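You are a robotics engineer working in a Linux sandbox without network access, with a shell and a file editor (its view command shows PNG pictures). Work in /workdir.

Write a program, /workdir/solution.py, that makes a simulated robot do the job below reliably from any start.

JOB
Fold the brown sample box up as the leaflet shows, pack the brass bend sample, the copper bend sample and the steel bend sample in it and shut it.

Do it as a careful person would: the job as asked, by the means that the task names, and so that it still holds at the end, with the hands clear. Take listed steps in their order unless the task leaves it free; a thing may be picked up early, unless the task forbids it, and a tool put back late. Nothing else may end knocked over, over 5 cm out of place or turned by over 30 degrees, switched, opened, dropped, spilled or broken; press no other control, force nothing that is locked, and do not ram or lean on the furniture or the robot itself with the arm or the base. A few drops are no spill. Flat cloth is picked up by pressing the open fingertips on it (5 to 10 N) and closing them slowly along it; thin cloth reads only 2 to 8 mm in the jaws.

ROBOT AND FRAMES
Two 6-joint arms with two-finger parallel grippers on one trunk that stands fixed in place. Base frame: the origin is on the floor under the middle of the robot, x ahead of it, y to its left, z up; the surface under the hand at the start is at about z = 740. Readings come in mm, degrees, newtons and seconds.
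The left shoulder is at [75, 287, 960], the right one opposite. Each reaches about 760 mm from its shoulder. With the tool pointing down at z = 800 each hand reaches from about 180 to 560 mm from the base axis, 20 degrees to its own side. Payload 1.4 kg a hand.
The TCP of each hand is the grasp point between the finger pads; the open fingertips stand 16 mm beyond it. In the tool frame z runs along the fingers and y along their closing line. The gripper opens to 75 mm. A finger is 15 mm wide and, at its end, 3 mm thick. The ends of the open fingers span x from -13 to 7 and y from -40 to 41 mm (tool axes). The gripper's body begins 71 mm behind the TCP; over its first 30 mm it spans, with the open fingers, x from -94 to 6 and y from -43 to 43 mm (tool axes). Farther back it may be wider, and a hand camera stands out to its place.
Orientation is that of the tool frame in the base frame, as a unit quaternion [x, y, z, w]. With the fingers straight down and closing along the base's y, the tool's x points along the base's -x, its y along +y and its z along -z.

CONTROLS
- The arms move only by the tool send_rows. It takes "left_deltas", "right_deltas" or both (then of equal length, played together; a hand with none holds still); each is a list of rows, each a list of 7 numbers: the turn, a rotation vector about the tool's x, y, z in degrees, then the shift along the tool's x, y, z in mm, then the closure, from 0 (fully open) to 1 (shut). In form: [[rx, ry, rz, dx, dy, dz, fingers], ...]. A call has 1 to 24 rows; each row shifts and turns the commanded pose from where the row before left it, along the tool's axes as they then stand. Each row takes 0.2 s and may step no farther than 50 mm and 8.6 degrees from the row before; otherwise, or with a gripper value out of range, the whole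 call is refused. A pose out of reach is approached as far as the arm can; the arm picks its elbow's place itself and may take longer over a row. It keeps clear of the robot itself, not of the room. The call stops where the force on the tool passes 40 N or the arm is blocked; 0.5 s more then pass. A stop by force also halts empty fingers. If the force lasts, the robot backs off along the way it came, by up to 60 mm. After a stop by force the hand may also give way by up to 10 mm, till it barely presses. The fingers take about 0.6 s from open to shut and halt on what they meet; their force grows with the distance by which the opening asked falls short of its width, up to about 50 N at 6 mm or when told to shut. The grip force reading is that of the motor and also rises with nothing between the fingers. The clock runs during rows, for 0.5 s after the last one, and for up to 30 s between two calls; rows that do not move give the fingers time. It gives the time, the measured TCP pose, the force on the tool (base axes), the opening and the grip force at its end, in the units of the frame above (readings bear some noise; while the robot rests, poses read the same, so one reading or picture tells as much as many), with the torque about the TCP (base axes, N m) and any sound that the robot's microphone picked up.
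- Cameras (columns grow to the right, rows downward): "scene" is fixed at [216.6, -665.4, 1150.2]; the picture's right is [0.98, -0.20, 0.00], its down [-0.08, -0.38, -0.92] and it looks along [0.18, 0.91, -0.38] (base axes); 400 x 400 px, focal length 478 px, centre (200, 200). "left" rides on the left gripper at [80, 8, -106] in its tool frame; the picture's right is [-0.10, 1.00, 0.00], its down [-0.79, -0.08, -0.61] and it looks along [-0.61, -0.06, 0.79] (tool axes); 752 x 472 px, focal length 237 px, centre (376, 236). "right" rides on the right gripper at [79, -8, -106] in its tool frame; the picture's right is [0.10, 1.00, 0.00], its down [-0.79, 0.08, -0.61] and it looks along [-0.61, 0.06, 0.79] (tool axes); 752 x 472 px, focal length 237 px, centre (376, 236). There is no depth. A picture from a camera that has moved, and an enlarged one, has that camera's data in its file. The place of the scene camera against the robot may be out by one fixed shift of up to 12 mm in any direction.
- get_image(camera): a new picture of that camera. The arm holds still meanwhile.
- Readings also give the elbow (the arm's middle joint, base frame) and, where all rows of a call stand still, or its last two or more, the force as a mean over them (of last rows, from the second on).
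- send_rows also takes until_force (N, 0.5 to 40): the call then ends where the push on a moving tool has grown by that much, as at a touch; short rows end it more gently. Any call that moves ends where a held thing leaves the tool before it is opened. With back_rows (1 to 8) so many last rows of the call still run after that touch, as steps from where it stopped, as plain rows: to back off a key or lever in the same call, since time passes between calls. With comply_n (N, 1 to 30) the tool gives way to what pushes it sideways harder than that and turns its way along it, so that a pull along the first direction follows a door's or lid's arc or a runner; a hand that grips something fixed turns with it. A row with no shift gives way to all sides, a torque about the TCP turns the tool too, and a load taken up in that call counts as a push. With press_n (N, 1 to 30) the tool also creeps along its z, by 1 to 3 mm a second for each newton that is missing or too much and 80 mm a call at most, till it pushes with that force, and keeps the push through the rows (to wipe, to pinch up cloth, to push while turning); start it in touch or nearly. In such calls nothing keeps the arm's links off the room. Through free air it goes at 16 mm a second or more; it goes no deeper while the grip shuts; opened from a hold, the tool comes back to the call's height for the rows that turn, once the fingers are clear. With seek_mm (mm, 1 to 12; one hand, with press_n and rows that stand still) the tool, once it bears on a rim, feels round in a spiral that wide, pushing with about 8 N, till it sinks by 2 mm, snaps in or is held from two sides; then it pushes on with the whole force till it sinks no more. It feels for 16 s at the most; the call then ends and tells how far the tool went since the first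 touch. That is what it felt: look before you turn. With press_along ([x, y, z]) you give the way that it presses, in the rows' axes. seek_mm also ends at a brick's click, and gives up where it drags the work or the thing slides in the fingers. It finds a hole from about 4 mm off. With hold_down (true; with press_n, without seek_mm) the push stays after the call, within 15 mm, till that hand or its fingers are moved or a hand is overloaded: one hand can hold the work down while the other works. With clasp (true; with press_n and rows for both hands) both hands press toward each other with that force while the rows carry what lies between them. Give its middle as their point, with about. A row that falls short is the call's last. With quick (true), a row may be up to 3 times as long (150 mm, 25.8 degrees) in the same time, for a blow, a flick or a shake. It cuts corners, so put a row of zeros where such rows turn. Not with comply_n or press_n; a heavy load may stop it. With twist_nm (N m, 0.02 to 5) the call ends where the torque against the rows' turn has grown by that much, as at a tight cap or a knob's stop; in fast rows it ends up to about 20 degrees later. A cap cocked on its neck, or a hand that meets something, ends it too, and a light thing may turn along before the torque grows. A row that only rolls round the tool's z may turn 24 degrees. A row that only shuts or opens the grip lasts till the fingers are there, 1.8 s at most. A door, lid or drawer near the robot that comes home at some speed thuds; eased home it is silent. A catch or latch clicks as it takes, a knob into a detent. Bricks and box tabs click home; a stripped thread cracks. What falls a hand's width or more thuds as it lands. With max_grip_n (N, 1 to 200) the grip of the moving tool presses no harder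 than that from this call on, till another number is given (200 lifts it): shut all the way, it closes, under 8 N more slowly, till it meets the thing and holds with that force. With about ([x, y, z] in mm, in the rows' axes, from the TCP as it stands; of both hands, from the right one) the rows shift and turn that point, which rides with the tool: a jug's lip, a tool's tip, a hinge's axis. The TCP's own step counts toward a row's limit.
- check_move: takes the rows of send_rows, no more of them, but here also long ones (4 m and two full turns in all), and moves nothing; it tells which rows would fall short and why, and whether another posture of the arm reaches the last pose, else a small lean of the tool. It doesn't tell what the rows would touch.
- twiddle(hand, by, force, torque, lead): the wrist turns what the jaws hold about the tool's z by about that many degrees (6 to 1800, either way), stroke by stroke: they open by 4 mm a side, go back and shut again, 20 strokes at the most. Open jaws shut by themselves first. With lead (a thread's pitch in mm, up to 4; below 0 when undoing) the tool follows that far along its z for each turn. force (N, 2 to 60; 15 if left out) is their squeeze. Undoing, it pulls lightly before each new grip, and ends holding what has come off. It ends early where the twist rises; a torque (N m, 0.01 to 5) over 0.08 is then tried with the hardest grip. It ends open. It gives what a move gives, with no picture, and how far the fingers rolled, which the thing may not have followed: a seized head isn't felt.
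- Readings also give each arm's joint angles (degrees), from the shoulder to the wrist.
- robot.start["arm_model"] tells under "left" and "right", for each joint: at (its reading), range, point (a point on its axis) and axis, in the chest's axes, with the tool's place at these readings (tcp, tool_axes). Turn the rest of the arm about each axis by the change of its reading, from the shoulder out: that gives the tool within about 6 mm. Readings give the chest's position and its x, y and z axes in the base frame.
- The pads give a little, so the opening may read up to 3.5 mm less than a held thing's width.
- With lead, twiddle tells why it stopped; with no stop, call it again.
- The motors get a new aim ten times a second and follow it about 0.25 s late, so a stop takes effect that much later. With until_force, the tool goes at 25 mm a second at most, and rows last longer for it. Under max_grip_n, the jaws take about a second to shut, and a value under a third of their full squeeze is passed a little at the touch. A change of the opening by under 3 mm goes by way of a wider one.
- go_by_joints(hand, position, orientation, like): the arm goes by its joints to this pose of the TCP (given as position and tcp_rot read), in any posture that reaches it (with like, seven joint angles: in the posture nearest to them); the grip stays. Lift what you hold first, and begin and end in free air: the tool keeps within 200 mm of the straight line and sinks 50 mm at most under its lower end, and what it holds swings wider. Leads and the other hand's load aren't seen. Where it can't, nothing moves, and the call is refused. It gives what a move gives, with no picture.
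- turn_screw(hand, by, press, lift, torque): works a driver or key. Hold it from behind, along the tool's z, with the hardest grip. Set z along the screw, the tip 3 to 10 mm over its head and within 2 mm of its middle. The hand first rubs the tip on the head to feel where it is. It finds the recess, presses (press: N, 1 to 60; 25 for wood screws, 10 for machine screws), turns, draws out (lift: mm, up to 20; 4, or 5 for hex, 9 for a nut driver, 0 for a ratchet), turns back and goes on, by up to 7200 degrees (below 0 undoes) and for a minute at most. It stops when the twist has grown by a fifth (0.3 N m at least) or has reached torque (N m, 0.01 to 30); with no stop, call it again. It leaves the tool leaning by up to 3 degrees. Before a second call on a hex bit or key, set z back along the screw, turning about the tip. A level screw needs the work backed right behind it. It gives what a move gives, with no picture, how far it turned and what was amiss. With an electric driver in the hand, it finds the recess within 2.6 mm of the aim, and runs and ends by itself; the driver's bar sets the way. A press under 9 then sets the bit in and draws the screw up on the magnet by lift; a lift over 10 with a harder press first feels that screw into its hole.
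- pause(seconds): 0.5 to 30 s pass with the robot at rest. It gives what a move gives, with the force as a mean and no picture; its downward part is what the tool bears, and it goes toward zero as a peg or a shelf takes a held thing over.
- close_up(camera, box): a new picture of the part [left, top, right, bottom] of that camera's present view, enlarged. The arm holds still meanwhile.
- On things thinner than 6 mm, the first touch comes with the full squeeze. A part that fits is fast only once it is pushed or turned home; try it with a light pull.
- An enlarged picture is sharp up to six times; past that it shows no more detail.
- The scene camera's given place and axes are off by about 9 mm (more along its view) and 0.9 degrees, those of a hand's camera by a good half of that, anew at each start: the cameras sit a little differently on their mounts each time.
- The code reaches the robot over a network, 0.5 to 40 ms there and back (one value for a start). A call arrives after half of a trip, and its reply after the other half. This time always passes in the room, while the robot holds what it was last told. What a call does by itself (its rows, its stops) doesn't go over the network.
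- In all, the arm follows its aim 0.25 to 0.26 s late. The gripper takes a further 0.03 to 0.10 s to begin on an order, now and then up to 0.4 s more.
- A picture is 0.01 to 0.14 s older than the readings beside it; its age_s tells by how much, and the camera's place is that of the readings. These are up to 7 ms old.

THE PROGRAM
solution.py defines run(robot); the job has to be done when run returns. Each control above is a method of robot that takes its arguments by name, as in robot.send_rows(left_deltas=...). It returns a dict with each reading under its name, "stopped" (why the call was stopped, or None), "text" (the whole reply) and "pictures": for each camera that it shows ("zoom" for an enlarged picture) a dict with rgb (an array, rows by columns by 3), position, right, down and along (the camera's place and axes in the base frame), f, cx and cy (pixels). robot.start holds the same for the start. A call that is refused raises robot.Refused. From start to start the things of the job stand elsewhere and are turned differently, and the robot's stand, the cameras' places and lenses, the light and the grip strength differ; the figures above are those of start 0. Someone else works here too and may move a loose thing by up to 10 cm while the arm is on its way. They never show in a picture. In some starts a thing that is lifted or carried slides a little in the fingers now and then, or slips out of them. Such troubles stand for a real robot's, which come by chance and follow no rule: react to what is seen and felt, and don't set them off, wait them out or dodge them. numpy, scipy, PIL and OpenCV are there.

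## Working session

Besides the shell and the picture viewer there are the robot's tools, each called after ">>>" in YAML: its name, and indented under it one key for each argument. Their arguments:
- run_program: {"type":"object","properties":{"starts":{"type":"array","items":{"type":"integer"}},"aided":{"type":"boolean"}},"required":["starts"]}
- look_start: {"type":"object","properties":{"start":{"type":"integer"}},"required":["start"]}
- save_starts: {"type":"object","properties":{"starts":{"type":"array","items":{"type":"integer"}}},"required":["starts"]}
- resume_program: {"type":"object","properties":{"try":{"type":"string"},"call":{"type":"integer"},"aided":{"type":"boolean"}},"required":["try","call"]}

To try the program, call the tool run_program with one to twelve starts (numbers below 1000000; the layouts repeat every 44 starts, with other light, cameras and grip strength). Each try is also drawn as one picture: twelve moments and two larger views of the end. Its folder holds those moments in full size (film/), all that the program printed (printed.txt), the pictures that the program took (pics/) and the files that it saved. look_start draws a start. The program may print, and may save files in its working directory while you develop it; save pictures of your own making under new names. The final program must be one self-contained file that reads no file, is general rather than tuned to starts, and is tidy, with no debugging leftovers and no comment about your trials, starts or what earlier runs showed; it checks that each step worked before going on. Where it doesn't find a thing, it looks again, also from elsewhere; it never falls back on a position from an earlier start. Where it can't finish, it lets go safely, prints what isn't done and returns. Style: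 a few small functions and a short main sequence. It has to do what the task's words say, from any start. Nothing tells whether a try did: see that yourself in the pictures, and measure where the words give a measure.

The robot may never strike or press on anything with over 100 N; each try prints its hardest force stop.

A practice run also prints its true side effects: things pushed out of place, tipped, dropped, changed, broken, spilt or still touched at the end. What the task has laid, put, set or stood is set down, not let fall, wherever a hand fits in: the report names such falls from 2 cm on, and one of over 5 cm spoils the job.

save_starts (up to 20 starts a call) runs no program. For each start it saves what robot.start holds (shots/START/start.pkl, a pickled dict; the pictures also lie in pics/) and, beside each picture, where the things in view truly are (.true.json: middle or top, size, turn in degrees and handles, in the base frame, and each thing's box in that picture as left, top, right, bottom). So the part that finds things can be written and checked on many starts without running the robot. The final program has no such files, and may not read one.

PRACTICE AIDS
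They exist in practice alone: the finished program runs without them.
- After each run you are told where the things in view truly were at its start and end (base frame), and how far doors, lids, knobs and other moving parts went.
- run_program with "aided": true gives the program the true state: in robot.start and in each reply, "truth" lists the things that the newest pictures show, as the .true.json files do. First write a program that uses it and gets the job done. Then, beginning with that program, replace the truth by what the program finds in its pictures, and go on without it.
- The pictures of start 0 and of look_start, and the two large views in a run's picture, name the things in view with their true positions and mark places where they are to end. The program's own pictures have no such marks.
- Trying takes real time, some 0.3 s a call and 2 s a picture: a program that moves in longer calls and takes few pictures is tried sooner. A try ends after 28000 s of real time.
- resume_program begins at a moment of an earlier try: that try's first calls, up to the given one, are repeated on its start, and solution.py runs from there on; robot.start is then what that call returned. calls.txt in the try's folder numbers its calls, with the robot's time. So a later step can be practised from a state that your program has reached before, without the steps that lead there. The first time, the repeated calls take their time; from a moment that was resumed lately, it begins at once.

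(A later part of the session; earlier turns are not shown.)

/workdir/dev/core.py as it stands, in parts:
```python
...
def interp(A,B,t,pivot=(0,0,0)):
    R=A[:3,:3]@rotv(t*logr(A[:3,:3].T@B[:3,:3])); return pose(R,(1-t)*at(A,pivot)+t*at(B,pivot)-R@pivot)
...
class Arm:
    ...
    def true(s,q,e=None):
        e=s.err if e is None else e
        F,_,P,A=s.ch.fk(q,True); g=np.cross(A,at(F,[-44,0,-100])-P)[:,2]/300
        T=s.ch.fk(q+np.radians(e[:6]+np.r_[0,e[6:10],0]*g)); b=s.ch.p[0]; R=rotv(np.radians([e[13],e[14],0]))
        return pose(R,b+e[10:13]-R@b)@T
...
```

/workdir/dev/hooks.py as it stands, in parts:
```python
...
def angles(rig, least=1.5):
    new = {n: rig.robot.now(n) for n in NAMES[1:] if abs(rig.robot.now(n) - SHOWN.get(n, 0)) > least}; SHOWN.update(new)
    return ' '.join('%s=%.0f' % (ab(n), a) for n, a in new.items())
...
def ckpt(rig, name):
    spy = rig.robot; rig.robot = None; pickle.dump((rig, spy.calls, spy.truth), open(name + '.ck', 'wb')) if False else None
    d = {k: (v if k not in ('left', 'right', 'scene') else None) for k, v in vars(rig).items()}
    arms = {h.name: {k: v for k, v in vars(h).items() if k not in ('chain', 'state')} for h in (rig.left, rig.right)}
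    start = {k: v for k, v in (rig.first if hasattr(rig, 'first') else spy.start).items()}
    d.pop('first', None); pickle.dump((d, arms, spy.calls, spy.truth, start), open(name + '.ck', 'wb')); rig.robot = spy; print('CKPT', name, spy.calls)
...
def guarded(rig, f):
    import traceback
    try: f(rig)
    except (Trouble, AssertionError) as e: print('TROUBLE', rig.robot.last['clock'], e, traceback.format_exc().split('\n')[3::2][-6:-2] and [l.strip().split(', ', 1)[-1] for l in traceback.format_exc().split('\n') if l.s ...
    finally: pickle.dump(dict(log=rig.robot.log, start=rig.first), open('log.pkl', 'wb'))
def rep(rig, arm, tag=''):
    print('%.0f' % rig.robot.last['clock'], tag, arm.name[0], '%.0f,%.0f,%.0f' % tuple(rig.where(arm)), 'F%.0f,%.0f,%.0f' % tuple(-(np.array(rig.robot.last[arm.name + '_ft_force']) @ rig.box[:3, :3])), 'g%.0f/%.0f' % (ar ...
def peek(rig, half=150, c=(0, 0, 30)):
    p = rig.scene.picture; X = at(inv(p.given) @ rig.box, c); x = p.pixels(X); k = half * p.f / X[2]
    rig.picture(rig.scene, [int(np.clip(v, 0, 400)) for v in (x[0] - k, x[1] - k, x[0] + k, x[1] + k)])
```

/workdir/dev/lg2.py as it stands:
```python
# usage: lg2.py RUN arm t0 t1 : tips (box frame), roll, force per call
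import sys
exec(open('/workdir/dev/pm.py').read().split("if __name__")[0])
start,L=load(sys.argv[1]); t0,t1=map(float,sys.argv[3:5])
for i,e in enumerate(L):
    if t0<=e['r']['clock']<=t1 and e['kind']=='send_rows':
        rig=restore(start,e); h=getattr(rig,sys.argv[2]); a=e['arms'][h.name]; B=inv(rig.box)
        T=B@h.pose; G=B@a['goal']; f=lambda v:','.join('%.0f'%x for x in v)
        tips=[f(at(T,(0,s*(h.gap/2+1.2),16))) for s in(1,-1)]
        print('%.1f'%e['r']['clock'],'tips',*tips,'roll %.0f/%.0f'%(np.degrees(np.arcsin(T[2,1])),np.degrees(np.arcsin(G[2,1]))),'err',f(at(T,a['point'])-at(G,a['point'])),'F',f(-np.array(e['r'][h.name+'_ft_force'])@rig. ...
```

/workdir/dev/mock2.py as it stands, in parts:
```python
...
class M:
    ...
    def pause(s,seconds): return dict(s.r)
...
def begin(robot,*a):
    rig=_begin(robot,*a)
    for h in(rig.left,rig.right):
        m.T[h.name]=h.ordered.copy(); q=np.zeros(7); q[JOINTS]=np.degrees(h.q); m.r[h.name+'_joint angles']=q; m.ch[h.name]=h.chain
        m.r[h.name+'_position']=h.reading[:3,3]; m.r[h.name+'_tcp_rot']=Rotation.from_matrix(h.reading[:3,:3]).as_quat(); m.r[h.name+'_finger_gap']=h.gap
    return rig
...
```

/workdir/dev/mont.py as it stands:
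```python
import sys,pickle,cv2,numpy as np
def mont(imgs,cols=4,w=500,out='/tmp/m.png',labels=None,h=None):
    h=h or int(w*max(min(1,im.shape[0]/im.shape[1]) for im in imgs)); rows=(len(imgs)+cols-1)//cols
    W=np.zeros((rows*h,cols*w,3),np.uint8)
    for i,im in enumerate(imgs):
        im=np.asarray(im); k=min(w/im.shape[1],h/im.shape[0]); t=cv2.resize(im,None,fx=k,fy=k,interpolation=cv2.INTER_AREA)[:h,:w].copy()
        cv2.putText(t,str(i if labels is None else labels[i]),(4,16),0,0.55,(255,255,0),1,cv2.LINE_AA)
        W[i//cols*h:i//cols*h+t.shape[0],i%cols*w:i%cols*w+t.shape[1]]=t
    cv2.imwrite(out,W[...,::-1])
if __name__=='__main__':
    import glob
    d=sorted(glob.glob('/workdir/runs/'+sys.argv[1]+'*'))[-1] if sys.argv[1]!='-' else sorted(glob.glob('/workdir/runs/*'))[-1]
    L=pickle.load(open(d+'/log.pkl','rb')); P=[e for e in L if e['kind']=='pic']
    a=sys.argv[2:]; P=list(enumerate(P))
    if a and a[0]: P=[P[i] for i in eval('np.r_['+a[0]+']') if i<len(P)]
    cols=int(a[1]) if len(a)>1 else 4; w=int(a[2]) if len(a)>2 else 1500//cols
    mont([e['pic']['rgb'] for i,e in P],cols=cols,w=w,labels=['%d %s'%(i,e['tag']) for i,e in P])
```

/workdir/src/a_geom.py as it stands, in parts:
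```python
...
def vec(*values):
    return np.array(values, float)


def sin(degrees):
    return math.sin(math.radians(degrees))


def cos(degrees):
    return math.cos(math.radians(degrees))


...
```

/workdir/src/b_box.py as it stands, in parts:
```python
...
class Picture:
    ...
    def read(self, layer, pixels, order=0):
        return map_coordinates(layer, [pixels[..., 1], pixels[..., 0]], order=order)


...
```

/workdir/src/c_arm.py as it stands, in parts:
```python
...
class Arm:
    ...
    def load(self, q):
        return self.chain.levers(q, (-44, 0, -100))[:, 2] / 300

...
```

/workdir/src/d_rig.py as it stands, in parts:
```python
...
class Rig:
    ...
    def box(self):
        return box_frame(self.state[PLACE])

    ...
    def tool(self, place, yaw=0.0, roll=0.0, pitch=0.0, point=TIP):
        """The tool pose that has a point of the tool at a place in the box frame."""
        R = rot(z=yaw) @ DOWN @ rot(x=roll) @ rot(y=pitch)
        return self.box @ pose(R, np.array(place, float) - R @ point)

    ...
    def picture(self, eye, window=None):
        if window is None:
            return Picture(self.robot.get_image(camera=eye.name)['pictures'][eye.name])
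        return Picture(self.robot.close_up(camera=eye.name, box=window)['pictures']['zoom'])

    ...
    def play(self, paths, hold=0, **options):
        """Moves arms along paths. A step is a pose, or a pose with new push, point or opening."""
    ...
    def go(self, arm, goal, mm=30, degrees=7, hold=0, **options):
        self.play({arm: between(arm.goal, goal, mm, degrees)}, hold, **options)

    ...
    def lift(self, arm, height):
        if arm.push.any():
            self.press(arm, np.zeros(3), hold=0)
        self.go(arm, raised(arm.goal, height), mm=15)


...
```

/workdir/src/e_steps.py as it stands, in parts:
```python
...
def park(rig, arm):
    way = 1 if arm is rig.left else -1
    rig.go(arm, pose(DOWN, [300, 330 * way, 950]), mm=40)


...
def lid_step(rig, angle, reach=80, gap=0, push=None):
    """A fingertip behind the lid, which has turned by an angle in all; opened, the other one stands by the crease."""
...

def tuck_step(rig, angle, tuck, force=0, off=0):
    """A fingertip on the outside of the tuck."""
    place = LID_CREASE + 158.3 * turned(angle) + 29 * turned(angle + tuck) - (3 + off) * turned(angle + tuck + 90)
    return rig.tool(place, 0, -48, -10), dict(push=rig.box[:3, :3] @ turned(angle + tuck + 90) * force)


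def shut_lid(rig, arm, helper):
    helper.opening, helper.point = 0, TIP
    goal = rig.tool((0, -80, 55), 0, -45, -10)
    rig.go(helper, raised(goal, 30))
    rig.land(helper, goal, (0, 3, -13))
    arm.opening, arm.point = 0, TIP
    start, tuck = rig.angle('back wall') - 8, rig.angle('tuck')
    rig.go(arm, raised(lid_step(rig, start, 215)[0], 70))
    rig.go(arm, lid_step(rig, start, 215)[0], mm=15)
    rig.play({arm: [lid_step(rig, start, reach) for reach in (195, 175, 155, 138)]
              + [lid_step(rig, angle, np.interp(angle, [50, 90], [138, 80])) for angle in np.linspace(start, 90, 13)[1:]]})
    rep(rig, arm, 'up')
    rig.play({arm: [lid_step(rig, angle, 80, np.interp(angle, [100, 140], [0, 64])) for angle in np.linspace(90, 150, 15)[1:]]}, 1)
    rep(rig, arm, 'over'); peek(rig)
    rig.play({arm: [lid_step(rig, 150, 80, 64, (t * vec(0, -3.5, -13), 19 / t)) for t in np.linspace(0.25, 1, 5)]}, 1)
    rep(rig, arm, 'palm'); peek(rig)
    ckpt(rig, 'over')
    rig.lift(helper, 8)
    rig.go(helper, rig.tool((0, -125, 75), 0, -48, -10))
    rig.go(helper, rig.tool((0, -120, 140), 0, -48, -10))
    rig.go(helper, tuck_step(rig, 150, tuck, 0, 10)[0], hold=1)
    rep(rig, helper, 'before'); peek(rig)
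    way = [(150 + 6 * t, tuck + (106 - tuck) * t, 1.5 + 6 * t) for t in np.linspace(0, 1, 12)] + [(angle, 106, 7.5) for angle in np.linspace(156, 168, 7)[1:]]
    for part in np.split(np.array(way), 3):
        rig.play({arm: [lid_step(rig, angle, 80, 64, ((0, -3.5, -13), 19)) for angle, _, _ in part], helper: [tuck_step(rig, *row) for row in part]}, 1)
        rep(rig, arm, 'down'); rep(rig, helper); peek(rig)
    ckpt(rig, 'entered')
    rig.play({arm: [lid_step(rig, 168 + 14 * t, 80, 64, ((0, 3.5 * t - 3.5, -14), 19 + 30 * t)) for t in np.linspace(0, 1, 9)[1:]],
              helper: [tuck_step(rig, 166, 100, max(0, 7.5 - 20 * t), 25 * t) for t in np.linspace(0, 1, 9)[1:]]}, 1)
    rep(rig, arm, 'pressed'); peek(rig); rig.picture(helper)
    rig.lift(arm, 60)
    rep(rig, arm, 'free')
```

>>> resume_program:
  try: "059_start13"
  call: 635
  aided: true

```text
start 13: the program ran to its end; ended at 845 s after 397 calls; force stops 0; side effects: none; picture: runs/065_start13/film.png
truly, at the start (base frame, mm): brown sample box middle [410.0, 108.0, 742.0], turned -9.0 degrees; brass bend sample middle [328.0, -221.0, 749.0], turned 119.0 degrees; brown sample box inside top [411.0, 110.0, 743.0], turned -9.0 degrees; copper bend sample middle [410.0, -242.0, 749.0], turned 131.0 degrees; steel bend sample middle [470.0, -155.0, 749.0], turned -16.0 degrees; brown sample box left front ear middle [289.0, 16.0, 742.0], turned to 0.0 degrees (shut 90.0, open 0.0); brown sample box left side middle [307.0, 125.0, 742.0], turned to -0.0 degrees (shut 90.0, open 0.0); brown sample box front wall middle [393.0, 0.0, 742.0], turned to 0.0 degrees (shut 90.0, open 0.0); brown sample box wall top middle [388.0, -29.0, 742.0], turned to 0.0 degrees (shut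 90.0, open 0.0); brown sample box inner wall middle [383.0, -57.0, 742.0], turned to 0.0 degrees (shut 90.0, open 0.0); brown sample box left back ear middle [325.0, 233.0, 742.0], turned to -0.0 degrees (shut 90.0, open 0.0); brown sample box back wall middle [428.0, 216.0, 742.0], turned to -0.1 degrees (shut 90.0, open 0.0); brown sample box right front ear middle [496.0, -17.0, 742.0], turned to 0.0 degrees (shut 90.0, open 0.0); brown sample box right side middle [514.0, 91.0, 742.0], turned to -0.0 degrees (shut 90.0, open 0.0); brown sample box left lid wing middle [353.0, 338.0, 741.0], turned to 0.0 degrees (shut 90.0, open 0.0); brown sample box right back ear middle [531.0, 199.0, 742.0], turned to -0.0 degrees (shut 90.0, open 0.0)
truly, at the end (base frame, mm): brown sample box middle [394.0, 19.0, 741.0], turned 1.0 degrees; brass bend sample middle [328.0, -221.0, 749.0], turned 119.0 degrees; brown sample box inside top [394.0, 21.0, 743.0], turned 1.0 degrees; copper bend sample middle [410.0, -242.0, 749.0], turned 131.0 degrees; steel bend sample middle [470.0, -155.0, 749.0], turned -15.0 degrees; brown sample box lid middle [392.0, 124.0, 858.0], turned to 50.6 degrees (shut 90.0, open 0.0); brown sample box left lid wing middle [318.0, 103.0, 858.0], turned to 90.4 degrees (shut 90.0, open 0.0); brown sample box lid flap middle [393.0, 97.0, 950.0], turned to 38.4 degrees (shut 90.0, open 0.0); brown sample box right lid wing middle [466.0, 106.0, 858.0], turned to 92.5 degrees (shut 90.0, open 0.0); brown sample box back wall middle [392.0, 120.0, 761.0], turned to 48.5 degrees (shut 90.0, open 0.0); brown sample box left back ear middle [342.0, 99.0, 767.0], turned to 88.9 degrees (shut 90.0, open 0.0); brown sample box wall top middle [396.0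, -62.0, 793.0], turned to 81.3 degrees (shut 90.0, open 0.0); brown sample box right back ear middle [443.0, 101.0, 767.0], turned to 88.8 degrees (shut 90.0, open 0.0); brown sample box front wall middle [396.0, -65.0, 767.0], turned to 89.5 degrees (shut 90.0, open 0.0); brown sample box inner wall middle [396.0, -58.0, 768.0], turned to 97.8 degrees (shut 90.0, open 0.0); brown sample box left side middle [315.0, 17.0, 767.0], turned to 89.1 degrees (shut 90.0, open 0.0)
truly, parts that move: brown sample box left front ear turns from 90 (shut) to 0 (open) degrees: 0 at the start, 0 to 89.8 on the way, 89.6 at the end; brown sample box left side turns from 90 (shut) to 0 (open) degrees: -0 at the start, -0 to 89.1 on the way, 89.1 at the end; brown sample box front wall turns from 90 (shut) to 0 (open) degrees: 0 at the start, 0 to 90.3 on the way, 89.5 at the end; brown sample box wall top turns from 90 (shut) to 0 (open) degrees: 0 at the start, 0 to 81.3 on the way, 81.3 at the end; brown sample box inner wall turns from 90 (shut) to 0 (open) degrees: 0 at the start, 0 to 99.7 on the way, 97.8 at the end; brown sample box left back ear turns from 90 (shut) to 0 (open) degrees: -0 at the start, -0 to 91.4 on the way, 88.9 at the end; brown sample box back wall turns from 90 (shut) to 0 (open) degrees: -0.1 at the start, -0.2 to 90.5 on the way, 48.5 at the end; brown sample box right front ear turns from 90 (shut) to 0 (open) degrees: 0 at the start, 0 to 89.8 on the way, 89.6 at the end
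553 near wing 18 g65/10N:19 g54/6N:62 -> 28 (seen 29) [389   5  -1]
570 near wing 28 g64/12N:28 g48/0N:80 g24/0N:114 -> 56 (seen 57) [388   5  -1]
588 near wing 56 g59/0N:62 g33/0N:125 g35/0N:118 g24/0N:145 g22/18N:157 -> 91 (seen 101) [390   5   0]
616 far wing 16 g62/10N:16 g53/4N:56 -> 24 (seen 27) [392   5   0]
634 far wing 24 g64/8N:25 g48/3N:69 g36/8N:58 -> 33 (seen 36) [384   1   2]
654 far wing 33 g61/4N:35 g41/0N:90 g25/0N:110 -> 56 (seen 58) [384   1   2]
673 far wing 56 g60/1N:58 g33/2N:120 g34/0N:115 g25/2N:134 g20/7N:94 -> 72 (seen 73) [371   0   3]
696 far wing 72 g60/1N:73 g41/0N:126 g44/0N:117 g33/1N:141 g24/0N:172 -> 93 (seen 102) [371   1   3]
725 tuck 14 g63/13N:14 g52/5N:56 -> 24 (seen 26) [371   1   3]
743 tuck 24 g65/8N:24 g49/0N:77 g24/0N:112 -> 55 (seen 56) [370   1   3]
[386.1  17.4   0.4]
CKPT flaps 948
783 lifted l 1,163,210 F3,-4,2 g2/22 NS=89 FS=89 NFE=90 FFE=90 NBE=91 FBE=91 FW=90 WT=81 IW=100 L=13 NWg=90 FWg=93 T=42
785 lowered l -2,275,114 F-0,0,-1 g2/22 L=2 T=53
788 free l -6,281,156 F-1,0,2 g40/0 L=-0
17.467932320032382 55.72085287171502
790  l -63,230,198 F4,-1,2 g75/0 
[387.7  16.9   0.6] [395.0, 19.0, 741.0]
CKPT lifted 974
812 up l -11,79,133 F4,-2,-1 g0/10 BW=88 L=9
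816 over l -6,16,94 F3,-2,-4 g64/0 IW=98 BW=90 L=59
818 palm l -7,68,60 F1,-4,-14 g64/0 L=67
CKPT over 998
823 before r 0,-87,132 F-0,1,-2 g0/30 L=85 T=48
825 down l -7,67,56 F1,-4,-10 g64/0 
825  r -3,-78,99 F-0,1,-2 g0/29 
827 down l -8,66,56 F1,-4,-12 g64/0 
827  r -3,-55,96 F0,1,-2 g0/30 
829 down l -8,64,55 F1,-4,-13 g64/0 
829  r 0,-53,73 F-0,-0,-2 g0/29 
CKPT entered 1018
832 pressed l -7,34,55 F2,-3,-17 g64/0 L=88 T=10
835 free l -1,34,110 F0,1,1 g64/0 BW=88 L=84 T=36
844  l -87,315,191 F-0,0,0 g64/0 NBE=89 FBE=89 BW=48 L=51 T=38
```

```bash
cd /workdir && python3 dev/pm.py 065 "-9:-1" 4
```

```text
(no output)
```

View /tmp/m.png

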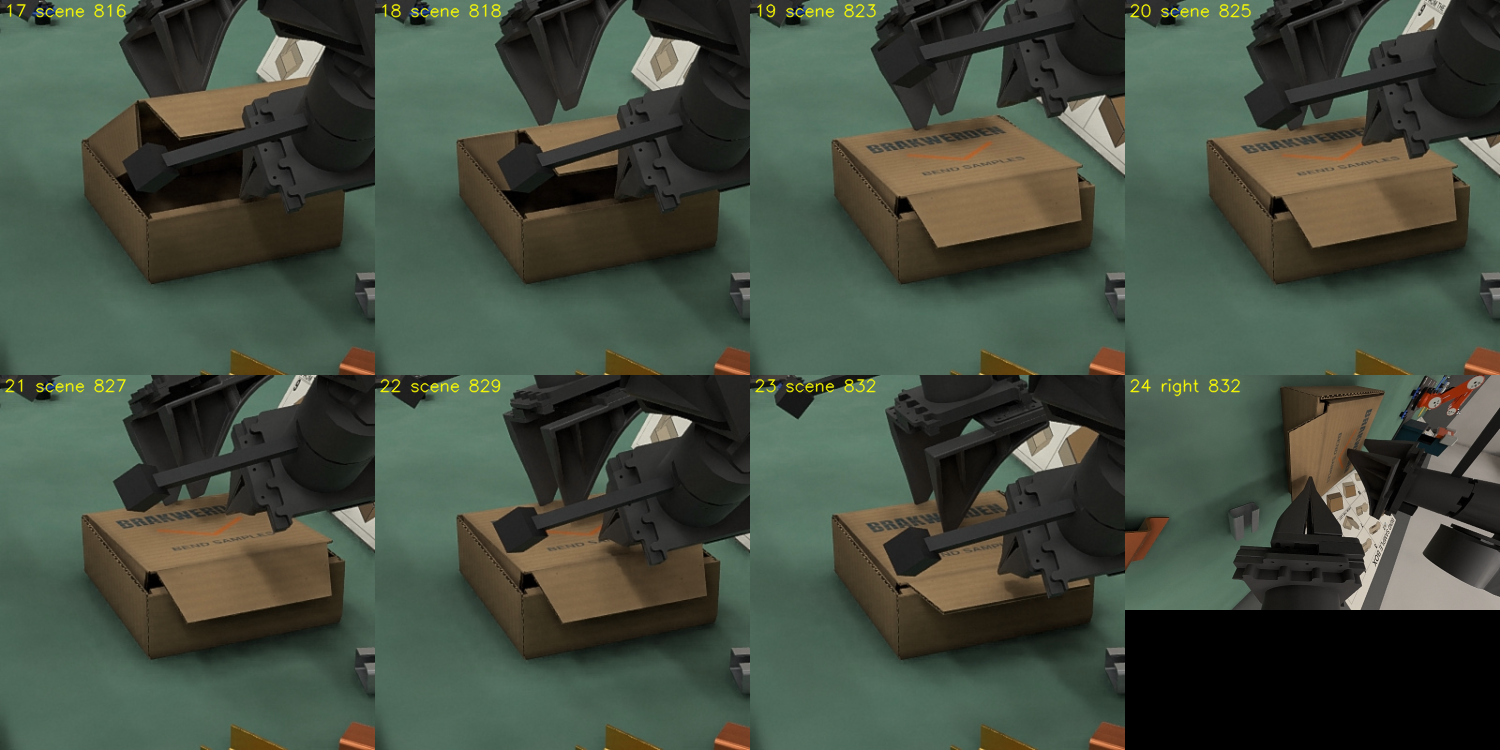

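```bash
cd /workdir && python3 - <<'E'
s=open('src/e_steps.py').read()
s=s.replace("np.interp(angle, [100, 140], [0, 64])","np.interp(angle, [100, 140], [0, 69])")
s=s.replace("lid_step(rig, 150, 80, 64, (t * vec(0, -3.5, -13), 19 / t)) for t in np.linspace(0.25, 1, 5)","lid_step(rig, 150, 80, 69, (t * vec(0, -1.5, -9.5), 20 / t)) for t in np.linspace(0.3, 1, 5)")
s=s.replace("lid_step(rig, angle, 80, 64, ((0, -3.5, -13), 19)) for angle, _, _ in part","lid_step(rig, angle, 80, 69, ((0, -1 - 0.4 * force, -9.5), 20)) for angle, _, force in part")
s=s.replace("lid_step(rig, 168 + 14 * t, 80, 64, ((0, 3.5 * t - 3.5, -14), 19 + 30 * t))","lid_step(rig, 168 + 14 * t, 80, 69, ((0, 4 * t - 4, -9.5 - 5 * t), 20 + 30 * t))")
s=s.replace("    rep(rig, arm, 'palm'); peek(rig)\n","    rep(rig, arm, 'palm')\n")
open('src/e_steps.py','w').write(s)
E
cat > dev/x9.py <<'E'
def job(rig):
    L, R = rig.left, rig.right
    peek(rig); angles(rig)
    shut_lid(rig, L, R); park(rig, L); park(rig, R); peek(rig); rig.robot.pause(seconds=5); rep(rig, L)
def run(robot): guarded(begin(robot, '065_start13/lifted'), job)
E
sh dev/mk2 x9 13
```

```text
CKPT over 992
CKPT entered 1008
time 38.599999999999994
```

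>>> resume_program:
  try: "065_start13"
  call: 974
  aided: true

```text
start 13: the program ran to its end; ended at 845 s after 58 calls; force stops 0; side effects: none; picture: runs/066_start13/film.png
truly, at the start (base frame, mm): brown sample box middle [410.0, 108.0, 742.0], turned -9.0 degrees; brass bend sample middle [328.0, -221.0, 749.0], turned 119.0 degrees; brown sample box inside top [411.0, 110.0, 743.0], turned -9.0 degrees; copper bend sample middle [410.0, -242.0, 749.0], turned 131.0 degrees; steel bend sample middle [470.0, -155.0, 749.0], turned -16.0 degrees; brown sample box left front ear middle [289.0, 16.0, 742.0], turned to 0.0 degrees (shut 90.0, open 0.0); brown sample box left side middle [307.0, 125.0, 742.0], turned to -0.0 degrees (shut 90.0, open 0.0); brown sample box front wall middle [393.0, 0.0, 742.0], turned to 0.0 degrees (shut 90.0, open 0.0); brown sample box wall top middle [388.0, -29.0, 742.0], turned to 0.0 degrees (shut 90.0, open 0.0); brown sample box inner wall middle [383.0, -57.0, 742.0], turned to 0.0 degrees (shut 90.0, open 0.0); brown sample box left back ear middle [325.0, 233.0, 742.0], turned to -0.0 degrees (shut 90.0, open 0.0); brown sample box back wall middle [428.0, 216.0, 742.0], turned to -0.1 degrees (shut 90.0, open 0.0); brown sample box right front ear middle [496.0, -17.0, 742.0], turned to 0.0 degrees (shut 90.0, open 0.0); brown sample box right side middle [514.0, 91.0, 742.0], turned to -0.0 degrees (shut 90.0, open 0.0); brown sample box left lid wing middle [353.0, 338.0, 741.0], turned to 0.0 degrees (shut 90.0, open 0.0); brown sample box right back ear middle [531.0, 199.0, 742.0], turned to -0.0 degrees (shut 90.0, open 0.0)
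truly, at the end (base frame, mm): brown sample box middle [395.0, 19.0, 741.0], turned 1.0 degrees; brass bend sample middle [328.0, -221.0, 749.0], turned 119.0 degrees; brown sample box inside top [395.0, 21.0, 743.0], turned 1.0 degrees; copper bend sample middle [410.0, -242.0, 749.0], turned 131.0 degrees; steel bend sample middle [470.0, -155.0, 749.0], turned -15.0 degrees; brown sample box lid middle [393.0, 128.0, 858.0], turned to 48.9 degrees (shut 90.0, open 0.0); brown sample box left lid wing middle [319.0, 106.0, 859.0], turned to 90.4 degrees (shut 90.0, open 0.0); brown sample box lid flap middle [393.0, 103.0, 951.0], turned to 38.4 degrees (shut 90.0, open 0.0); brown sample box right lid wing middle [467.0, 109.0, 859.0], turned to 92.5 degrees (shut 90.0, open 0.0); brown sample box back wall middle [393.0, 120.0, 761.0], turned to 48.0 degrees (shut 90.0, open 0.0); brown sample box left back ear middle [342.0, 99.0, 767.0], turned to 88.9 degrees (shut 90.0, open 0.0); brown sample box wall top middle [397.0, -62.0, 793.0], turned to 81.4 degrees (shut 90.0, open 0.0); brown sample box right back ear middle [444.0, 101.0, 767.0], turned to 88.9 degrees (shut 90.0, open 0.0); brown sample box left front ear middle [347.0, -63.0, 767.0], turned to 89.6 degrees (shut 90.0, open 0.0); brown sample box front wall middle [397.0, -65.0, 767.0], turned to 89.5 degrees (shut 90.0, open 0.0); brown sample box inner wall middle [397.0, -58.0, 768.0], turned to 97.7 degrees (shut 90.0, open 0.0)
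truly, parts that move: brown sample box left front ear turns from 90 (shut) to 0 (open) degrees: 0 at the start, 0 to 89.8 on the way, 89.6 at the end; brown sample box left side turns from 90 (shut) to 0 (open) degrees: -0 at the start, -0 to 89.1 on the way, 89.1 at the end; brown sample box front wall turns from 90 (shut) to 0 (open) degrees: 0 at the start, 0 to 90.3 on the way, 89.5 at the end; brown sample box wall top turns from 90 (shut) to 0 (open) degrees: 0 at the start, 0 to 81.4 on the way, 81.4 at the end; brown sample box inner wall turns from 90 (shut) to 0 (open) degrees: 0 at the start, 0 to 99.7 on the way, 97.7 at the end; brown sample box left back ear turns from 90 (shut) to 0 (open) degrees: -0 at the start, -0 to 91.4 on the way, 88.9 at the end; brown sample box back wall turns from 90 (shut) to 0 (open) degrees: -0.1 at the start, -0.2 to 90.5 on the way, 48 at the end; brown sample box right front ear turns from 90 (shut) to 0 (open) degrees: 0 at the start, 0 to 0 on the way, 0 at the end
813 up l -10,79,133 F4,-2,0 g0/10 BW=88 L=10
816 over l -6,16,95 F4,-4,-5 g69/0 BW=90 L=59
818 palm l -7,69,63 F2,-2,-11 g69/0 
CKPT over 998
824 before r 1,-87,133 F-0,0,-2 g0/29 L=61
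826 down l -7,67,61 F3,-4,-11 g69/0 L=68 T=59
826  r -2,-79,99 F0,2,-2 g0/30 
828 down l -7,64,60 F3,-4,-11 g69/0 L=79 T=56
828  r -3,-54,96 F0,0,-2 g0/30 
830 down l -7,62,57 F2,-5,-10 g70/0 L=82
830  r -0,-52,73 F-1,-0,-1 g0/29 
CKPT entered 1018
832 pressed l -7,33,54 F2,-3,-17 g69/0 L=88 T=10
835 free l -1,33,110 F0,-0,2 g70/0 BW=88 L=83 T=36
845  l -86,312,191 F0,1,1 g70/0 NBE=89 FBE=89 BW=48 L=49 T=38
```

```bash
cd /workdir && python3 dev/pm.py 066 "1:7" 3; python3 dev/lg2.py 066 left 815 832 lid tuck "back wall" | cut -c1-170;  python3 dev/lg2.py 066 right 822 832 lid tuck | cut -c1-170
```

```text
816.2 tips -7,78,59 -6,16,95 roll -30/-30 err -6,0,1 F 4,-4,-5 push -0,-1,-2 g69/69/0N off12 {'back wall': 90, 'lid': 59, 'tuck': 53}
818.1 tips -7,79,57 -6,17,93 roll -30/-30 err -7,1,-2 F 2,-2,-11 push 0,-1,-10 g69/69/0N off40 {'back wall': 90, 'lid': 59, 'tuck': 53}
819.5 tips -7,79,57 -6,17,92 roll -30/-30 err -7,1,-2 F 1,-3,-12 push 0,-1,-10 g69/69/0N off40 {'back wall': 90, 'lid': 60, 'tuck': 53}
820.2 tips -7,79,57 -6,17,92 roll -30/-30 err -7,1,-2 F 2,-2,-12 push 0,-1,-10 g69/69/0N off40 {'back wall': 90, 'lid': 60, 'tuck': 53}
821.2 tips -7,78,57 -6,17,92 roll -30/-30 err -7,1,-2 F 1,-3,-12 push 0,-1,-10 g69/69/0N off40 {'back wall': 90, 'lid': 61, 'tuck': 53}
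822.4 tips -7,78,57 -6,16,92 roll -30/-30 err -7,1,-2 F 1,-2,-12 push 0,-1,-10 g69/69/0N off40 {'back wall': 90, 'lid': 61, 'tuck': 53}
823.5 tips -7,78,57 -6,16,92 roll -30/-30 err -7,1,-2 F 2,-2,-11 push 0,-1,-10 g69/69/0N off40 {'back wall': 90, 'lid': 61, 'tuck': 53}
825.6 tips -7,77,56 -6,14,89 roll -28/-27 err -7,-1,-2 F 3,-4,-11 push -0,-3,-10 g69/69/0N off35 {'back wall': 90, 'lid': 68, 'tuck': 59}
827.6 tips -7,75,55 -6,10,85 roll -24/-24 err -7,-2,-2 F 3,-4,-11 push -0,-4,-10 g69/69/0N off31 {'back wall': 90, 'lid': 79, 'tuck': 56}
829.6 tips -7,74,54 -7,3,70 roll -13/-12 err -7,-3,-2 F 2,-5,-10 push -0,-4,-10 g70/69/0N off27 {'back wall': 90, 'lid': 82, 'tuck': 56}
822.4 tips 7,-121,145 7,-123,143 roll 48/48 err 7,-2,4 F 1,1,0 push 0,0,0 g0/0/28N off7 {'lid': 61, 'tuck': 53}
823.5 tips 1,-86,134 1,-88,132 roll 48/48 err 1,-2,2 F -0,0,-2 push 0,0,0 g0/0/29N off11 {'lid': 61, 'tuck': 53}
825.6 tips -2,-79,100 -2,-80,98 roll 47/48 err -2,-2,-5 F 0,2,-2 push 0,3,-3 g0/0/30N off10 {'lid': 68, 'tuck': 59}
827.6 tips -3,-53,97 -3,-55,95 roll 50/48 err -3,13,8 F 0,0,-2 push 0,7,-1 g0/0/30N off7 {'lid': 79, 'tuck': 56}
829.6 tips -1,-51,74 -0,-52,73 roll 52/48 err -0,20,17 F -1,-0,-1 push 0,7,1 g0/0/29N off9 {'lid': 82, 'tuck': 56}
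```

View /tmp/m.png

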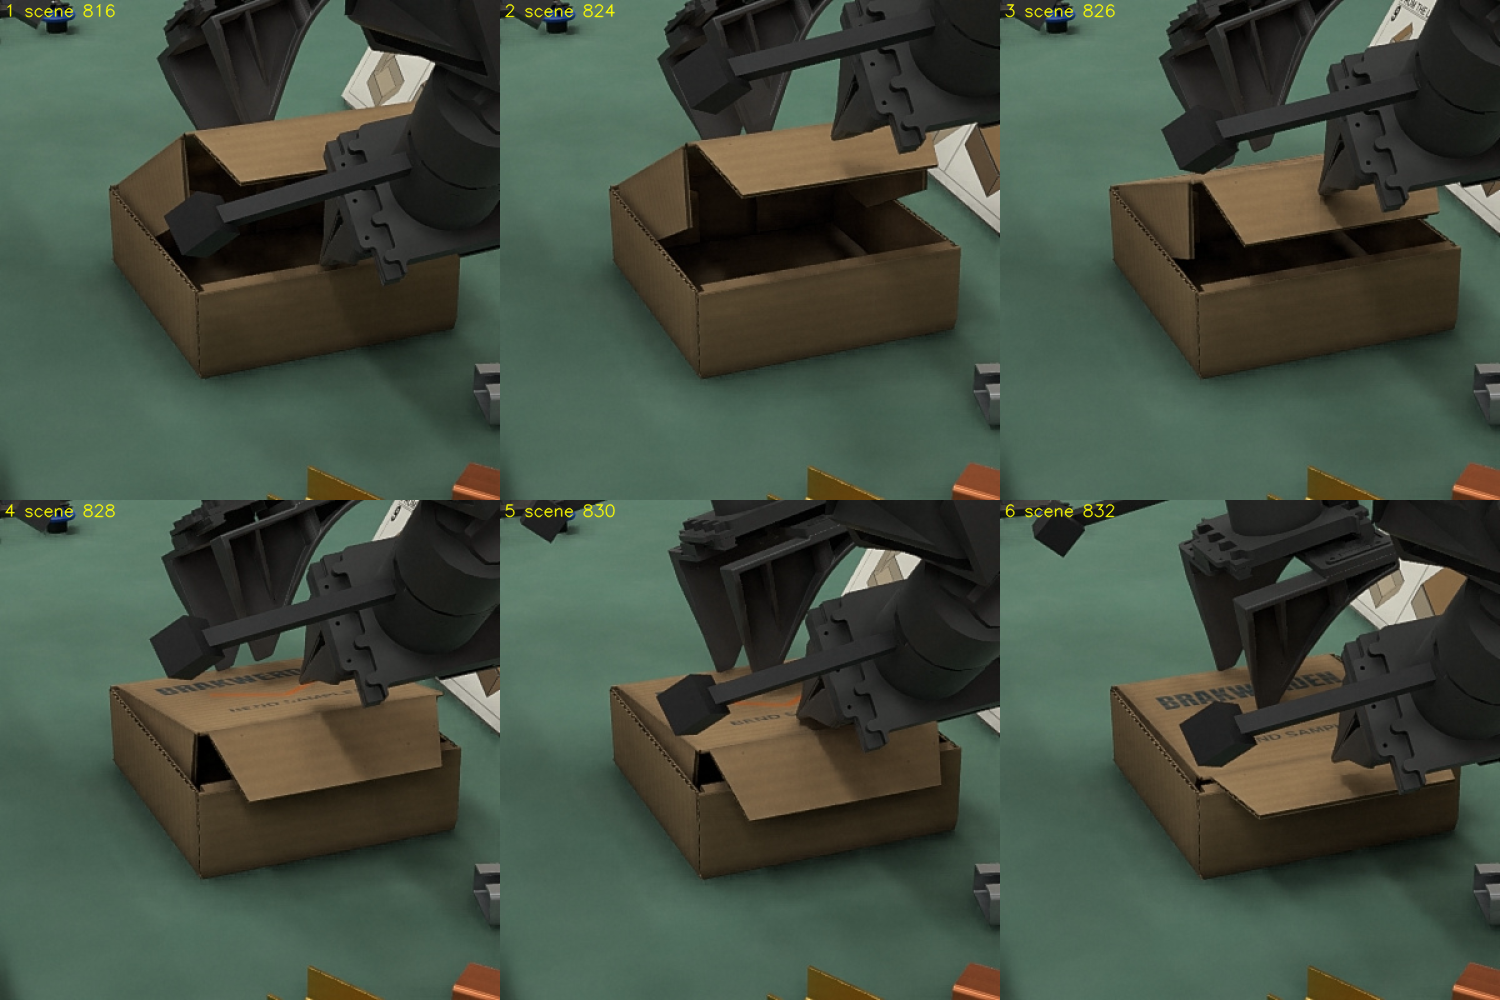

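```bash
cd /workdir
python3 - <<'E'
s=open('src/e_steps.py').read()
a=s.index('def tuck_step('); b=s.index('def shut_lid(')
s=s[:a]+'''def tuck_step(rig, v, z, force=0, roll=-22):
    """The shut fingers before the tuck, their upright face toward its edge."""
    return rig.tool((0, v, z), 0, roll, -10), dict(push=rig.box[:3, :3] @ vec(0, force, 0))


'''+s[b:]
a=s.index("    rig.lift(helper, 8)")
s=s[:a]+'''    guide_tuck(rig, arm, helper)


def guide_tuck(rig, arm, helper):
    rig.lift(helper, 8)
    rig.go(helper, tuck_step(rig, -120, 72, roll=-45)[0])
    rig.go(helper, tuck_step(rig, -108, 82)[0], hold=1)
    rep(rig, helper, 'before'); peek(rig)
    way = [(150 + 3 * t, -108 + 35 * t, 82 - 12 * t, min(5.5, max(0, 9 * t - 2))) for t in np.linspace(0, 1, 11)[1:]]
    way += [(153 + 15 * t, -73, max(57, 70 - 20 * t), 5.5) for t in np.linspace(0, 1, 11)[1:]]
    for part in np.split(np.array(way), 4):
        rig.play({arm: [lid_step(rig, angle, 80, 69, ((0, -1 - 0.5 * force, -10), 20 + 3.5 * force)) for angle, _, _, force in part],
                  helper: [tuck_step(rig, *row[1:]) for row in part]}, 1)
        rep(rig, arm, 'down'); rep(rig, helper); peek(rig)
    ckpt(rig, 'entered')
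    rig.play({arm: [lid_step(rig, 168 + 14 * t, 80, 69, ((0, 4 * t - 4, -10 - 5 * t), 40 + 20 * t)) for t in np.linspace(0, 1, 9)[1:]],
              helper: [tuck_step(rig, -73 - 25 * t, 57 + 8 * t, max(0, 5.5 - 16 * t)) for t in np.linspace(0, 1, 9)[1:]]}, 1)
    rep(rig, arm, 'pressed'); peek(rig); rig.picture(helper)
    rig.lift(arm, 60)
    rep(rig, arm, 'free')
'''
open('src/e_steps.py','w').write(s)
E
cat > dev/x9.py <<'E'
def job(rig):
    L, R = rig.left, rig.right
    angles(rig)
    guide_tuck(rig, L, R); park(rig, L); park(rig, R); peek(rig); rig.robot.pause(seconds=20); rep(rig, L)
def run(robot): guarded(begin(robot, '066_start13/over'), job)
E
sh dev/mk2 x9 13
```

```text
CKPT entered 1014
time 20.300000000000004
```

>>> resume_program:
  try: "066_start13"
  call: 998
  aided: true

```text
start 13: the program ran to its end; ended at 860 s after 35 calls; force stops 0; side effects: none; picture: runs/067_start13/film.png
truly, at the start (base frame, mm): brown sample box middle [410.0, 108.0, 742.0], turned -9.0 degrees; brass bend sample middle [328.0, -221.0, 749.0], turned 119.0 degrees; brown sample box inside top [411.0, 110.0, 743.0], turned -9.0 degrees; copper bend sample middle [410.0, -242.0, 749.0], turned 131.0 degrees; steel bend sample middle [470.0, -155.0, 749.0], turned -16.0 degrees; brown sample box left front ear middle [289.0, 16.0, 742.0], turned to 0.0 degrees (shut 90.0, open 0.0); brown sample box left side middle [307.0, 125.0, 742.0], turned to -0.0 degrees (shut 90.0, open 0.0); brown sample box front wall middle [393.0, 0.0, 742.0], turned to 0.0 degrees (shut 90.0, open 0.0); brown sample box wall top middle [388.0, -29.0, 742.0], turned to 0.0 degrees (shut 90.0, open 0.0); brown sample box inner wall middle [383.0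, -57.0, 742.0], turned to 0.0 degrees (shut 90.0, open 0.0); brown sample box left back ear middle [325.0, 233.0, 742.0], turned to -0.0 degrees (shut 90.0, open 0.0); brown sample box back wall middle [428.0, 216.0, 742.0], turned to -0.1 degrees (shut 90.0, open 0.0); brown sample box right front ear middle [496.0, -17.0, 742.0], turned to 0.0 degrees (shut 90.0, open 0.0); brown sample box right side middle [514.0, 91.0, 742.0], turned to -0.0 degrees (shut 90.0, open 0.0); brown sample box left lid wing middle [353.0, 338.0, 741.0], turned to 0.0 degrees (shut 90.0, open 0.0); brown sample box right back ear middle [531.0, 199.0, 742.0], turned to -0.0 degrees (shut 90.0, open 0.0)
truly, at the end (base frame, mm): brown sample box middle [394.0, 13.0, 741.0], turned 0.0 degrees; brass bend sample middle [328.0, -221.0, 749.0], turned 119.0 degrees; brown sample box inside top [394.0, 14.0, 743.0], turned 0.0 degrees; copper bend sample middle [410.0, -242.0, 749.0], turned 131.0 degrees; steel bend sample middle [470.0, -155.0, 749.0], turned -15.0 degrees; brown sample box left back ear middle [343.0, 93.0, 767.0], turned to 89.7 degrees (shut 90.0, open 0.0); brown sample box back wall middle [394.0, 98.0, 767.0], turned to 87.6 degrees (shut 90.0, open 0.0); brown sample box wall top middle [394.0, -68.0, 793.0], turned to 81.4 degrees (shut 90.0, open 0.0); brown sample box front wall middle [394.0, -72.0, 767.0], turned to 89.5 degrees (shut 90.0, open 0.0); brown sample box right back ear middle [445.0, 94.0, 767.0], turned to 89.7 degrees (shut 90.0, open 0.0); brown sample box inner wall middle [394.0, -64.0, 768.0], turned to 97.7 degrees (shut 90.0, open 0.0); brown sample box lid flap middle [394.0, -60.0, 766.0], turned to 85.6 degrees (shut 90.0, open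 0.0); brown sample box lid middle [394.0, 20.0, 790.0], turned to 94.2 degrees (shut 90.0, open 0.0); brown sample box left lid wing middle [320.0, 17.0, 770.0], turned to 90.2 degrees (shut 90.0, open 0.0); brown sample box left side middle [315.0, 13.0, 767.0], turned to 89.6 degrees (shut 90.0, open 0.0); blue model gripper middle [325.0, 658.0, 753.0], turned 90.0 degrees
truly, parts that move: brown sample box left front ear turns from 90 (shut) to 0 (open) degrees: 0 at the start, 0 to 89.6 on the way, 89.6 at the end; brown sample box left side turns from 90 (shut) to 0 (open) degrees: -0 at the start, -0 to 89.6 on the way, 89.6 at the end; brown sample box front wall turns from 90 (shut) to 0 (open) degrees: 0 at the start, 0 to 89.5 on the way, 89.5 at the end; brown sample box wall top turns from 90 (shut) to 0 (open) degrees: 0 at the start, 0 to 81.4 on the way, 81.4 at the end; brown sample box inner wall turns from 90 (shut) to 0 (open) degrees: 0 at the start, 0 to 99 on the way, 97.7 at the end; brown sample box left back ear turns from 90 (shut) to 0 (open) degrees: -0 at the start, -0 to 90.8 on the way, 89.7 at the end; brown sample box back wall turns from 90 (shut) to 0 (open) degrees: -0.1 at the start, -0.1 to 90.5 on the way, 87.6 at the end; brown sample box right front ear turns from 90 (shut) to 0 (open) degrees: 0 at the start, 0 to 0 on the way, 0 at the end
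823 before r 3,-108,86 F2,1,1 g0/29 
825 down l -7,60,66 F2,-3,-13 g69/0 L=63 T=60
825  r 3,-88,80 F4,2,-0 g0/30 
826 down l -7,50,71 F4,-6,-12 g69/0 T=89
826  r 2,-71,69 F3,6,2 g0/29 
828 down l -7,42,69 F3,-8,-12 g69/0 L=66 T=97
828  r -1,-75,54 F-1,4,3 g0/29 
830 down l -7,41,62 F3,-6,-11 g69/0 BW=89 L=78 T=112
830  r -1,-70,52 F1,4,2 g0/29 
CKPT entered 1019
832 pressed l -6,22,50 F1,0,-16 g69/0 L=94 T=86
835 free l -4,21,109 F0,-0,2 g70/0 
860  l -88,298,192 F0,1,0 g70/0
```

```bash
cd /workdir
python3 dev/pm.py 067 "0:8" 4
```

```text
(no output)
```

View /tmp/m.png

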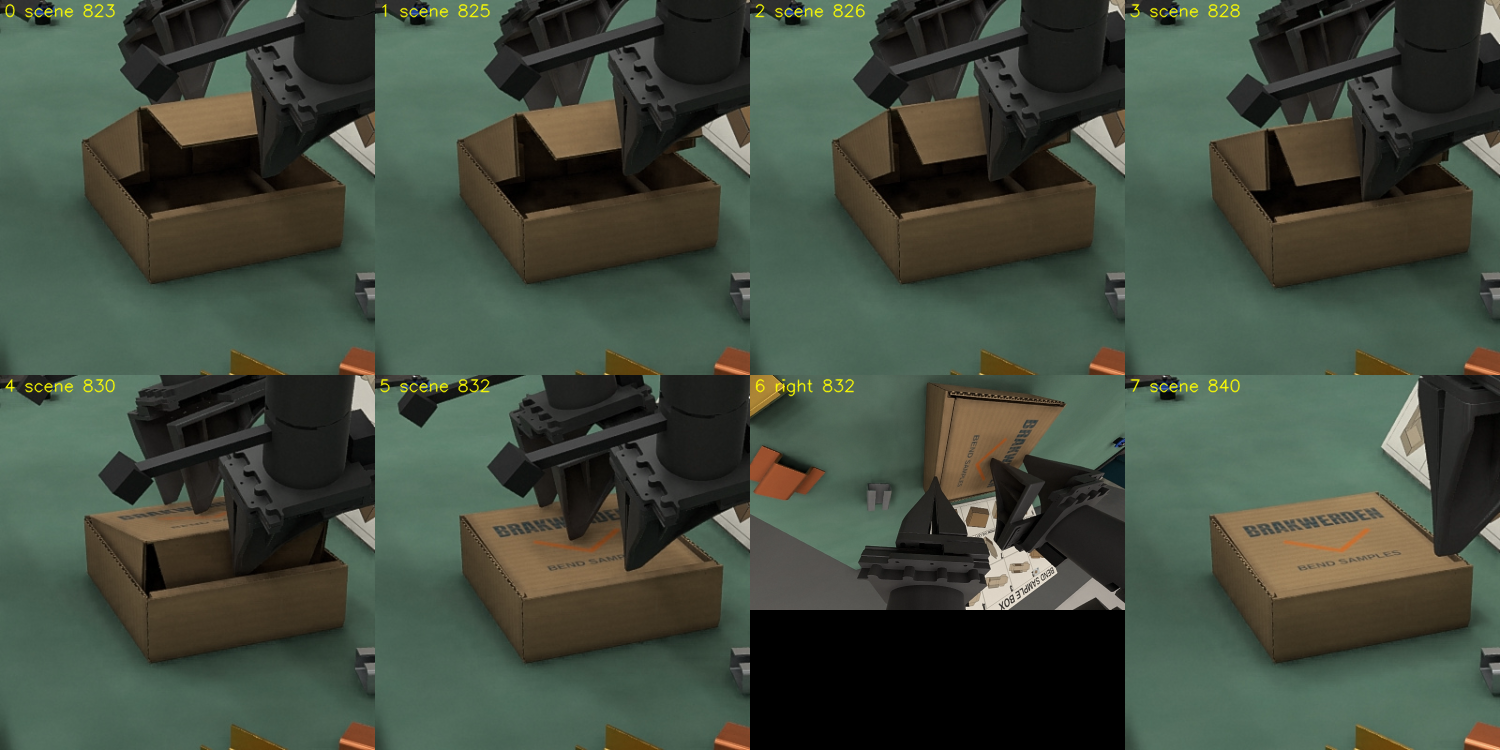

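```bash
cd /workdir && cat dev/top.py | head -20 && python3 - <<'E'
import json,glob,numpy as np
for s in range(20):
    T={}
    for f in glob.glob(f'shots/{s}/pics/*.true.json'):
        for t in json.load(open(f))['things']: T[t['name']]=t
    b=T['brown sample box']; c=np.array(b['centre'][:2]); a=np.radians(b['yaw']); R=np.array([[np.cos(a),-np.sin(a)],[np.sin(a),np.cos(a)]])
    out=['%2d (%d,%d,%d)'%(s,*c,b['yaw'])]
    for n in('brass','copper','steel'):
        t=T.get(n+' bend sample')
        if t: out.append('%s(%d,%d,y%d|%d,%d%s)'%(n[0],*t['centre'][:2],t['yaw'],*((np.array(t['centre'][:2])-c)@R),'' if t['foot_top_z'][0]<741 and t['tilt']<2 else ' z%d t%d'%(t['foot_top_z'][0],t['tilt'])))
        else: out.append(n+'?')
    out+=['%s(%d,%d)'%(k[:8],*t['centre'][:2]) for k,t in T.items() if 'sample' not in k and 'centre' in t and (t['centre'][1]<560 or 'leaf' in k)]
    print(*out)
E
```

```text
import sys,pickle,json,numpy as np,cv2
exec(open('/workdir/dev/kin.py').read()); exec(open('/workdir/dev/vis0.py').read()); exec(open('/workdir/dev/mont.py').read().split("if __name__")[0])
def top(p,x0=50,x1=800,y0=-450,y1=550,k=2.,z=741):
    X,Y=np.meshgrid(np.arange(x1,x0,-k),np.arange(y1,y0,-k),indexing='ij'); x,c=proj(p,inv(camT(p)),np.stack([X,Y,X*0+z],-1))
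    x=x.astype(np.float32); x[c[...,2]<10]=-9
    return cv2.remap(p['rgb'],x[...,0],x[...,1],cv2.INTER_LINEAR)
if __name__=='__main__':
    I=[];S=[int(a) for a in sys.argv[1:]]
    for s in S:
        st=pickle.load(open(f'/workdir/shots/{s}/start.pkl','rb')); o=None
        for c in('left','right','scene'):
            t=top(st['pictures'][c]); bad=t.max(2)<45
            if o is None: o=t
            else: m=(o.max(2)<45)&~bad; o[m]=t[m]
        for x in range(100,800,100): cv2.line(o,(0,(800-x)//2),(8,(800-x)//2),(255,255,0))
        for y in range(-400,501,100): cv2.line(o,((550-y)//2,375),((550-y)//2,367 if y else 355),(255,255,0))
        I.append(o)
    mont(I,cols=min(4,len(S)),w=400 if len(S)>3 else 500,labels=S)
 0 (385,96,28) b(384,-112,y-7|-98,-183 z740 t3) c(543,-40,y-115|75,-194 z740 t5) s(458,-156,y141|-53,-256)
 1 (368,141,-18) b(394,-108,y69|101,-228) c(444,-214,y174|181,-314) s(549,-111,y128|250,-183)
 2 (380,-23,35) b(658,-166,y-63|145,-276) c(608,-285,y27|36,-345) s(381,-221,y-172|-112,-162 z740 t5)
 3 (336,87,22) b(468,-285,y-171|-16,-394) c(278,-209,y-46|-164,-252) s(255,-308,y-121|-223,-335)
 4 (285,48,-21) b(369,-170,y164|156,-173) c(345,-264,y140|167,-269) s(470,-199,y-103|261,-164)
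 5 (444,33,13) b(360,-202,y135|-134,-210) c(257,-78,y151|-207,-66) s(597,-170,y-6|103,-232)
 6 (404,216,-6) b(473,-89,y19|100,-296) c(298,-146,y78|-67,-371) s(482,-206,y-179|121,-411)
 7 (449,138,22) b(455,-259,y77|-143,-370) c(550,-139,y-167|-10,-294) s(442,-149,y-131|-114,-263)
 8 (378,143,-9) b(462,-121,y-149|124,-247) c(438,-255,y-148|121,-383) s(293,-233,y76|-25,-384)
 9 (310,189,-2) b(350,-127,y131|51,-314) c(329,-218,y-175|33,-406) s(446,-138,y-102|147,-322)
10 (415,276,-7) b(592,27,y-100|206,-225) c(459,-43,y-160|82,-311) s(627,-51,y-106|250,-298)
11 (323,50,-12) b(385,-201,y-130|112,-232) c(308,-187,y112|34,-234) s(476,-133,y-39|187,-147)
12 (489,232,7) b(513,-93,y-150|-15,-325) c(425,-90,y-131|-102,-311) s(662,-54,y-149|136,-304)
13 (410,108,-9) b(328,-221,y119|-29,-337) c(410,-242,y131|54,-345) s(470,-155,y-16|100,-250)
14 (314,127,-2) b(486,-174,y-105|182,-294) c(374,-186,y-16|70,-310) s(502,-55,y69|194,-175)
15 (447,9,-4) b(391,-248,y61|-37,-260) c(396,-131,y-81|-41,-143 z743 t0) s(257,-196,y49|-175,-217)
16 (503,272,12) b(364,7,y12|-191,-230) c(494,-77,y-78|-81,-339) s(399,-71,y-86|-173,-313)
17 (286,229,-9) b(438,-103,y-159|202,-304) c(211,-69,y-111|-27,-306) s(340,-74,y4|100,-290)
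18 (521,148,11) b(419,-74,y178|-142,-198) c(507,-75,y147|-56,-216 z740 t3) s(727,-99,y60|155,-281)
19 (422,109,60) b(483,-129,y-67|-175,-171) c(587,-200,y-133|-185,-297) s(398,-204,y139|-283,-135)
```

```bash
cd /workdir && python3 dev/top.py 0 1 2 3 4 5 6 7 8 9 10 11 12 13 14 15 16 17 18 19
```

```text
(no output)
```

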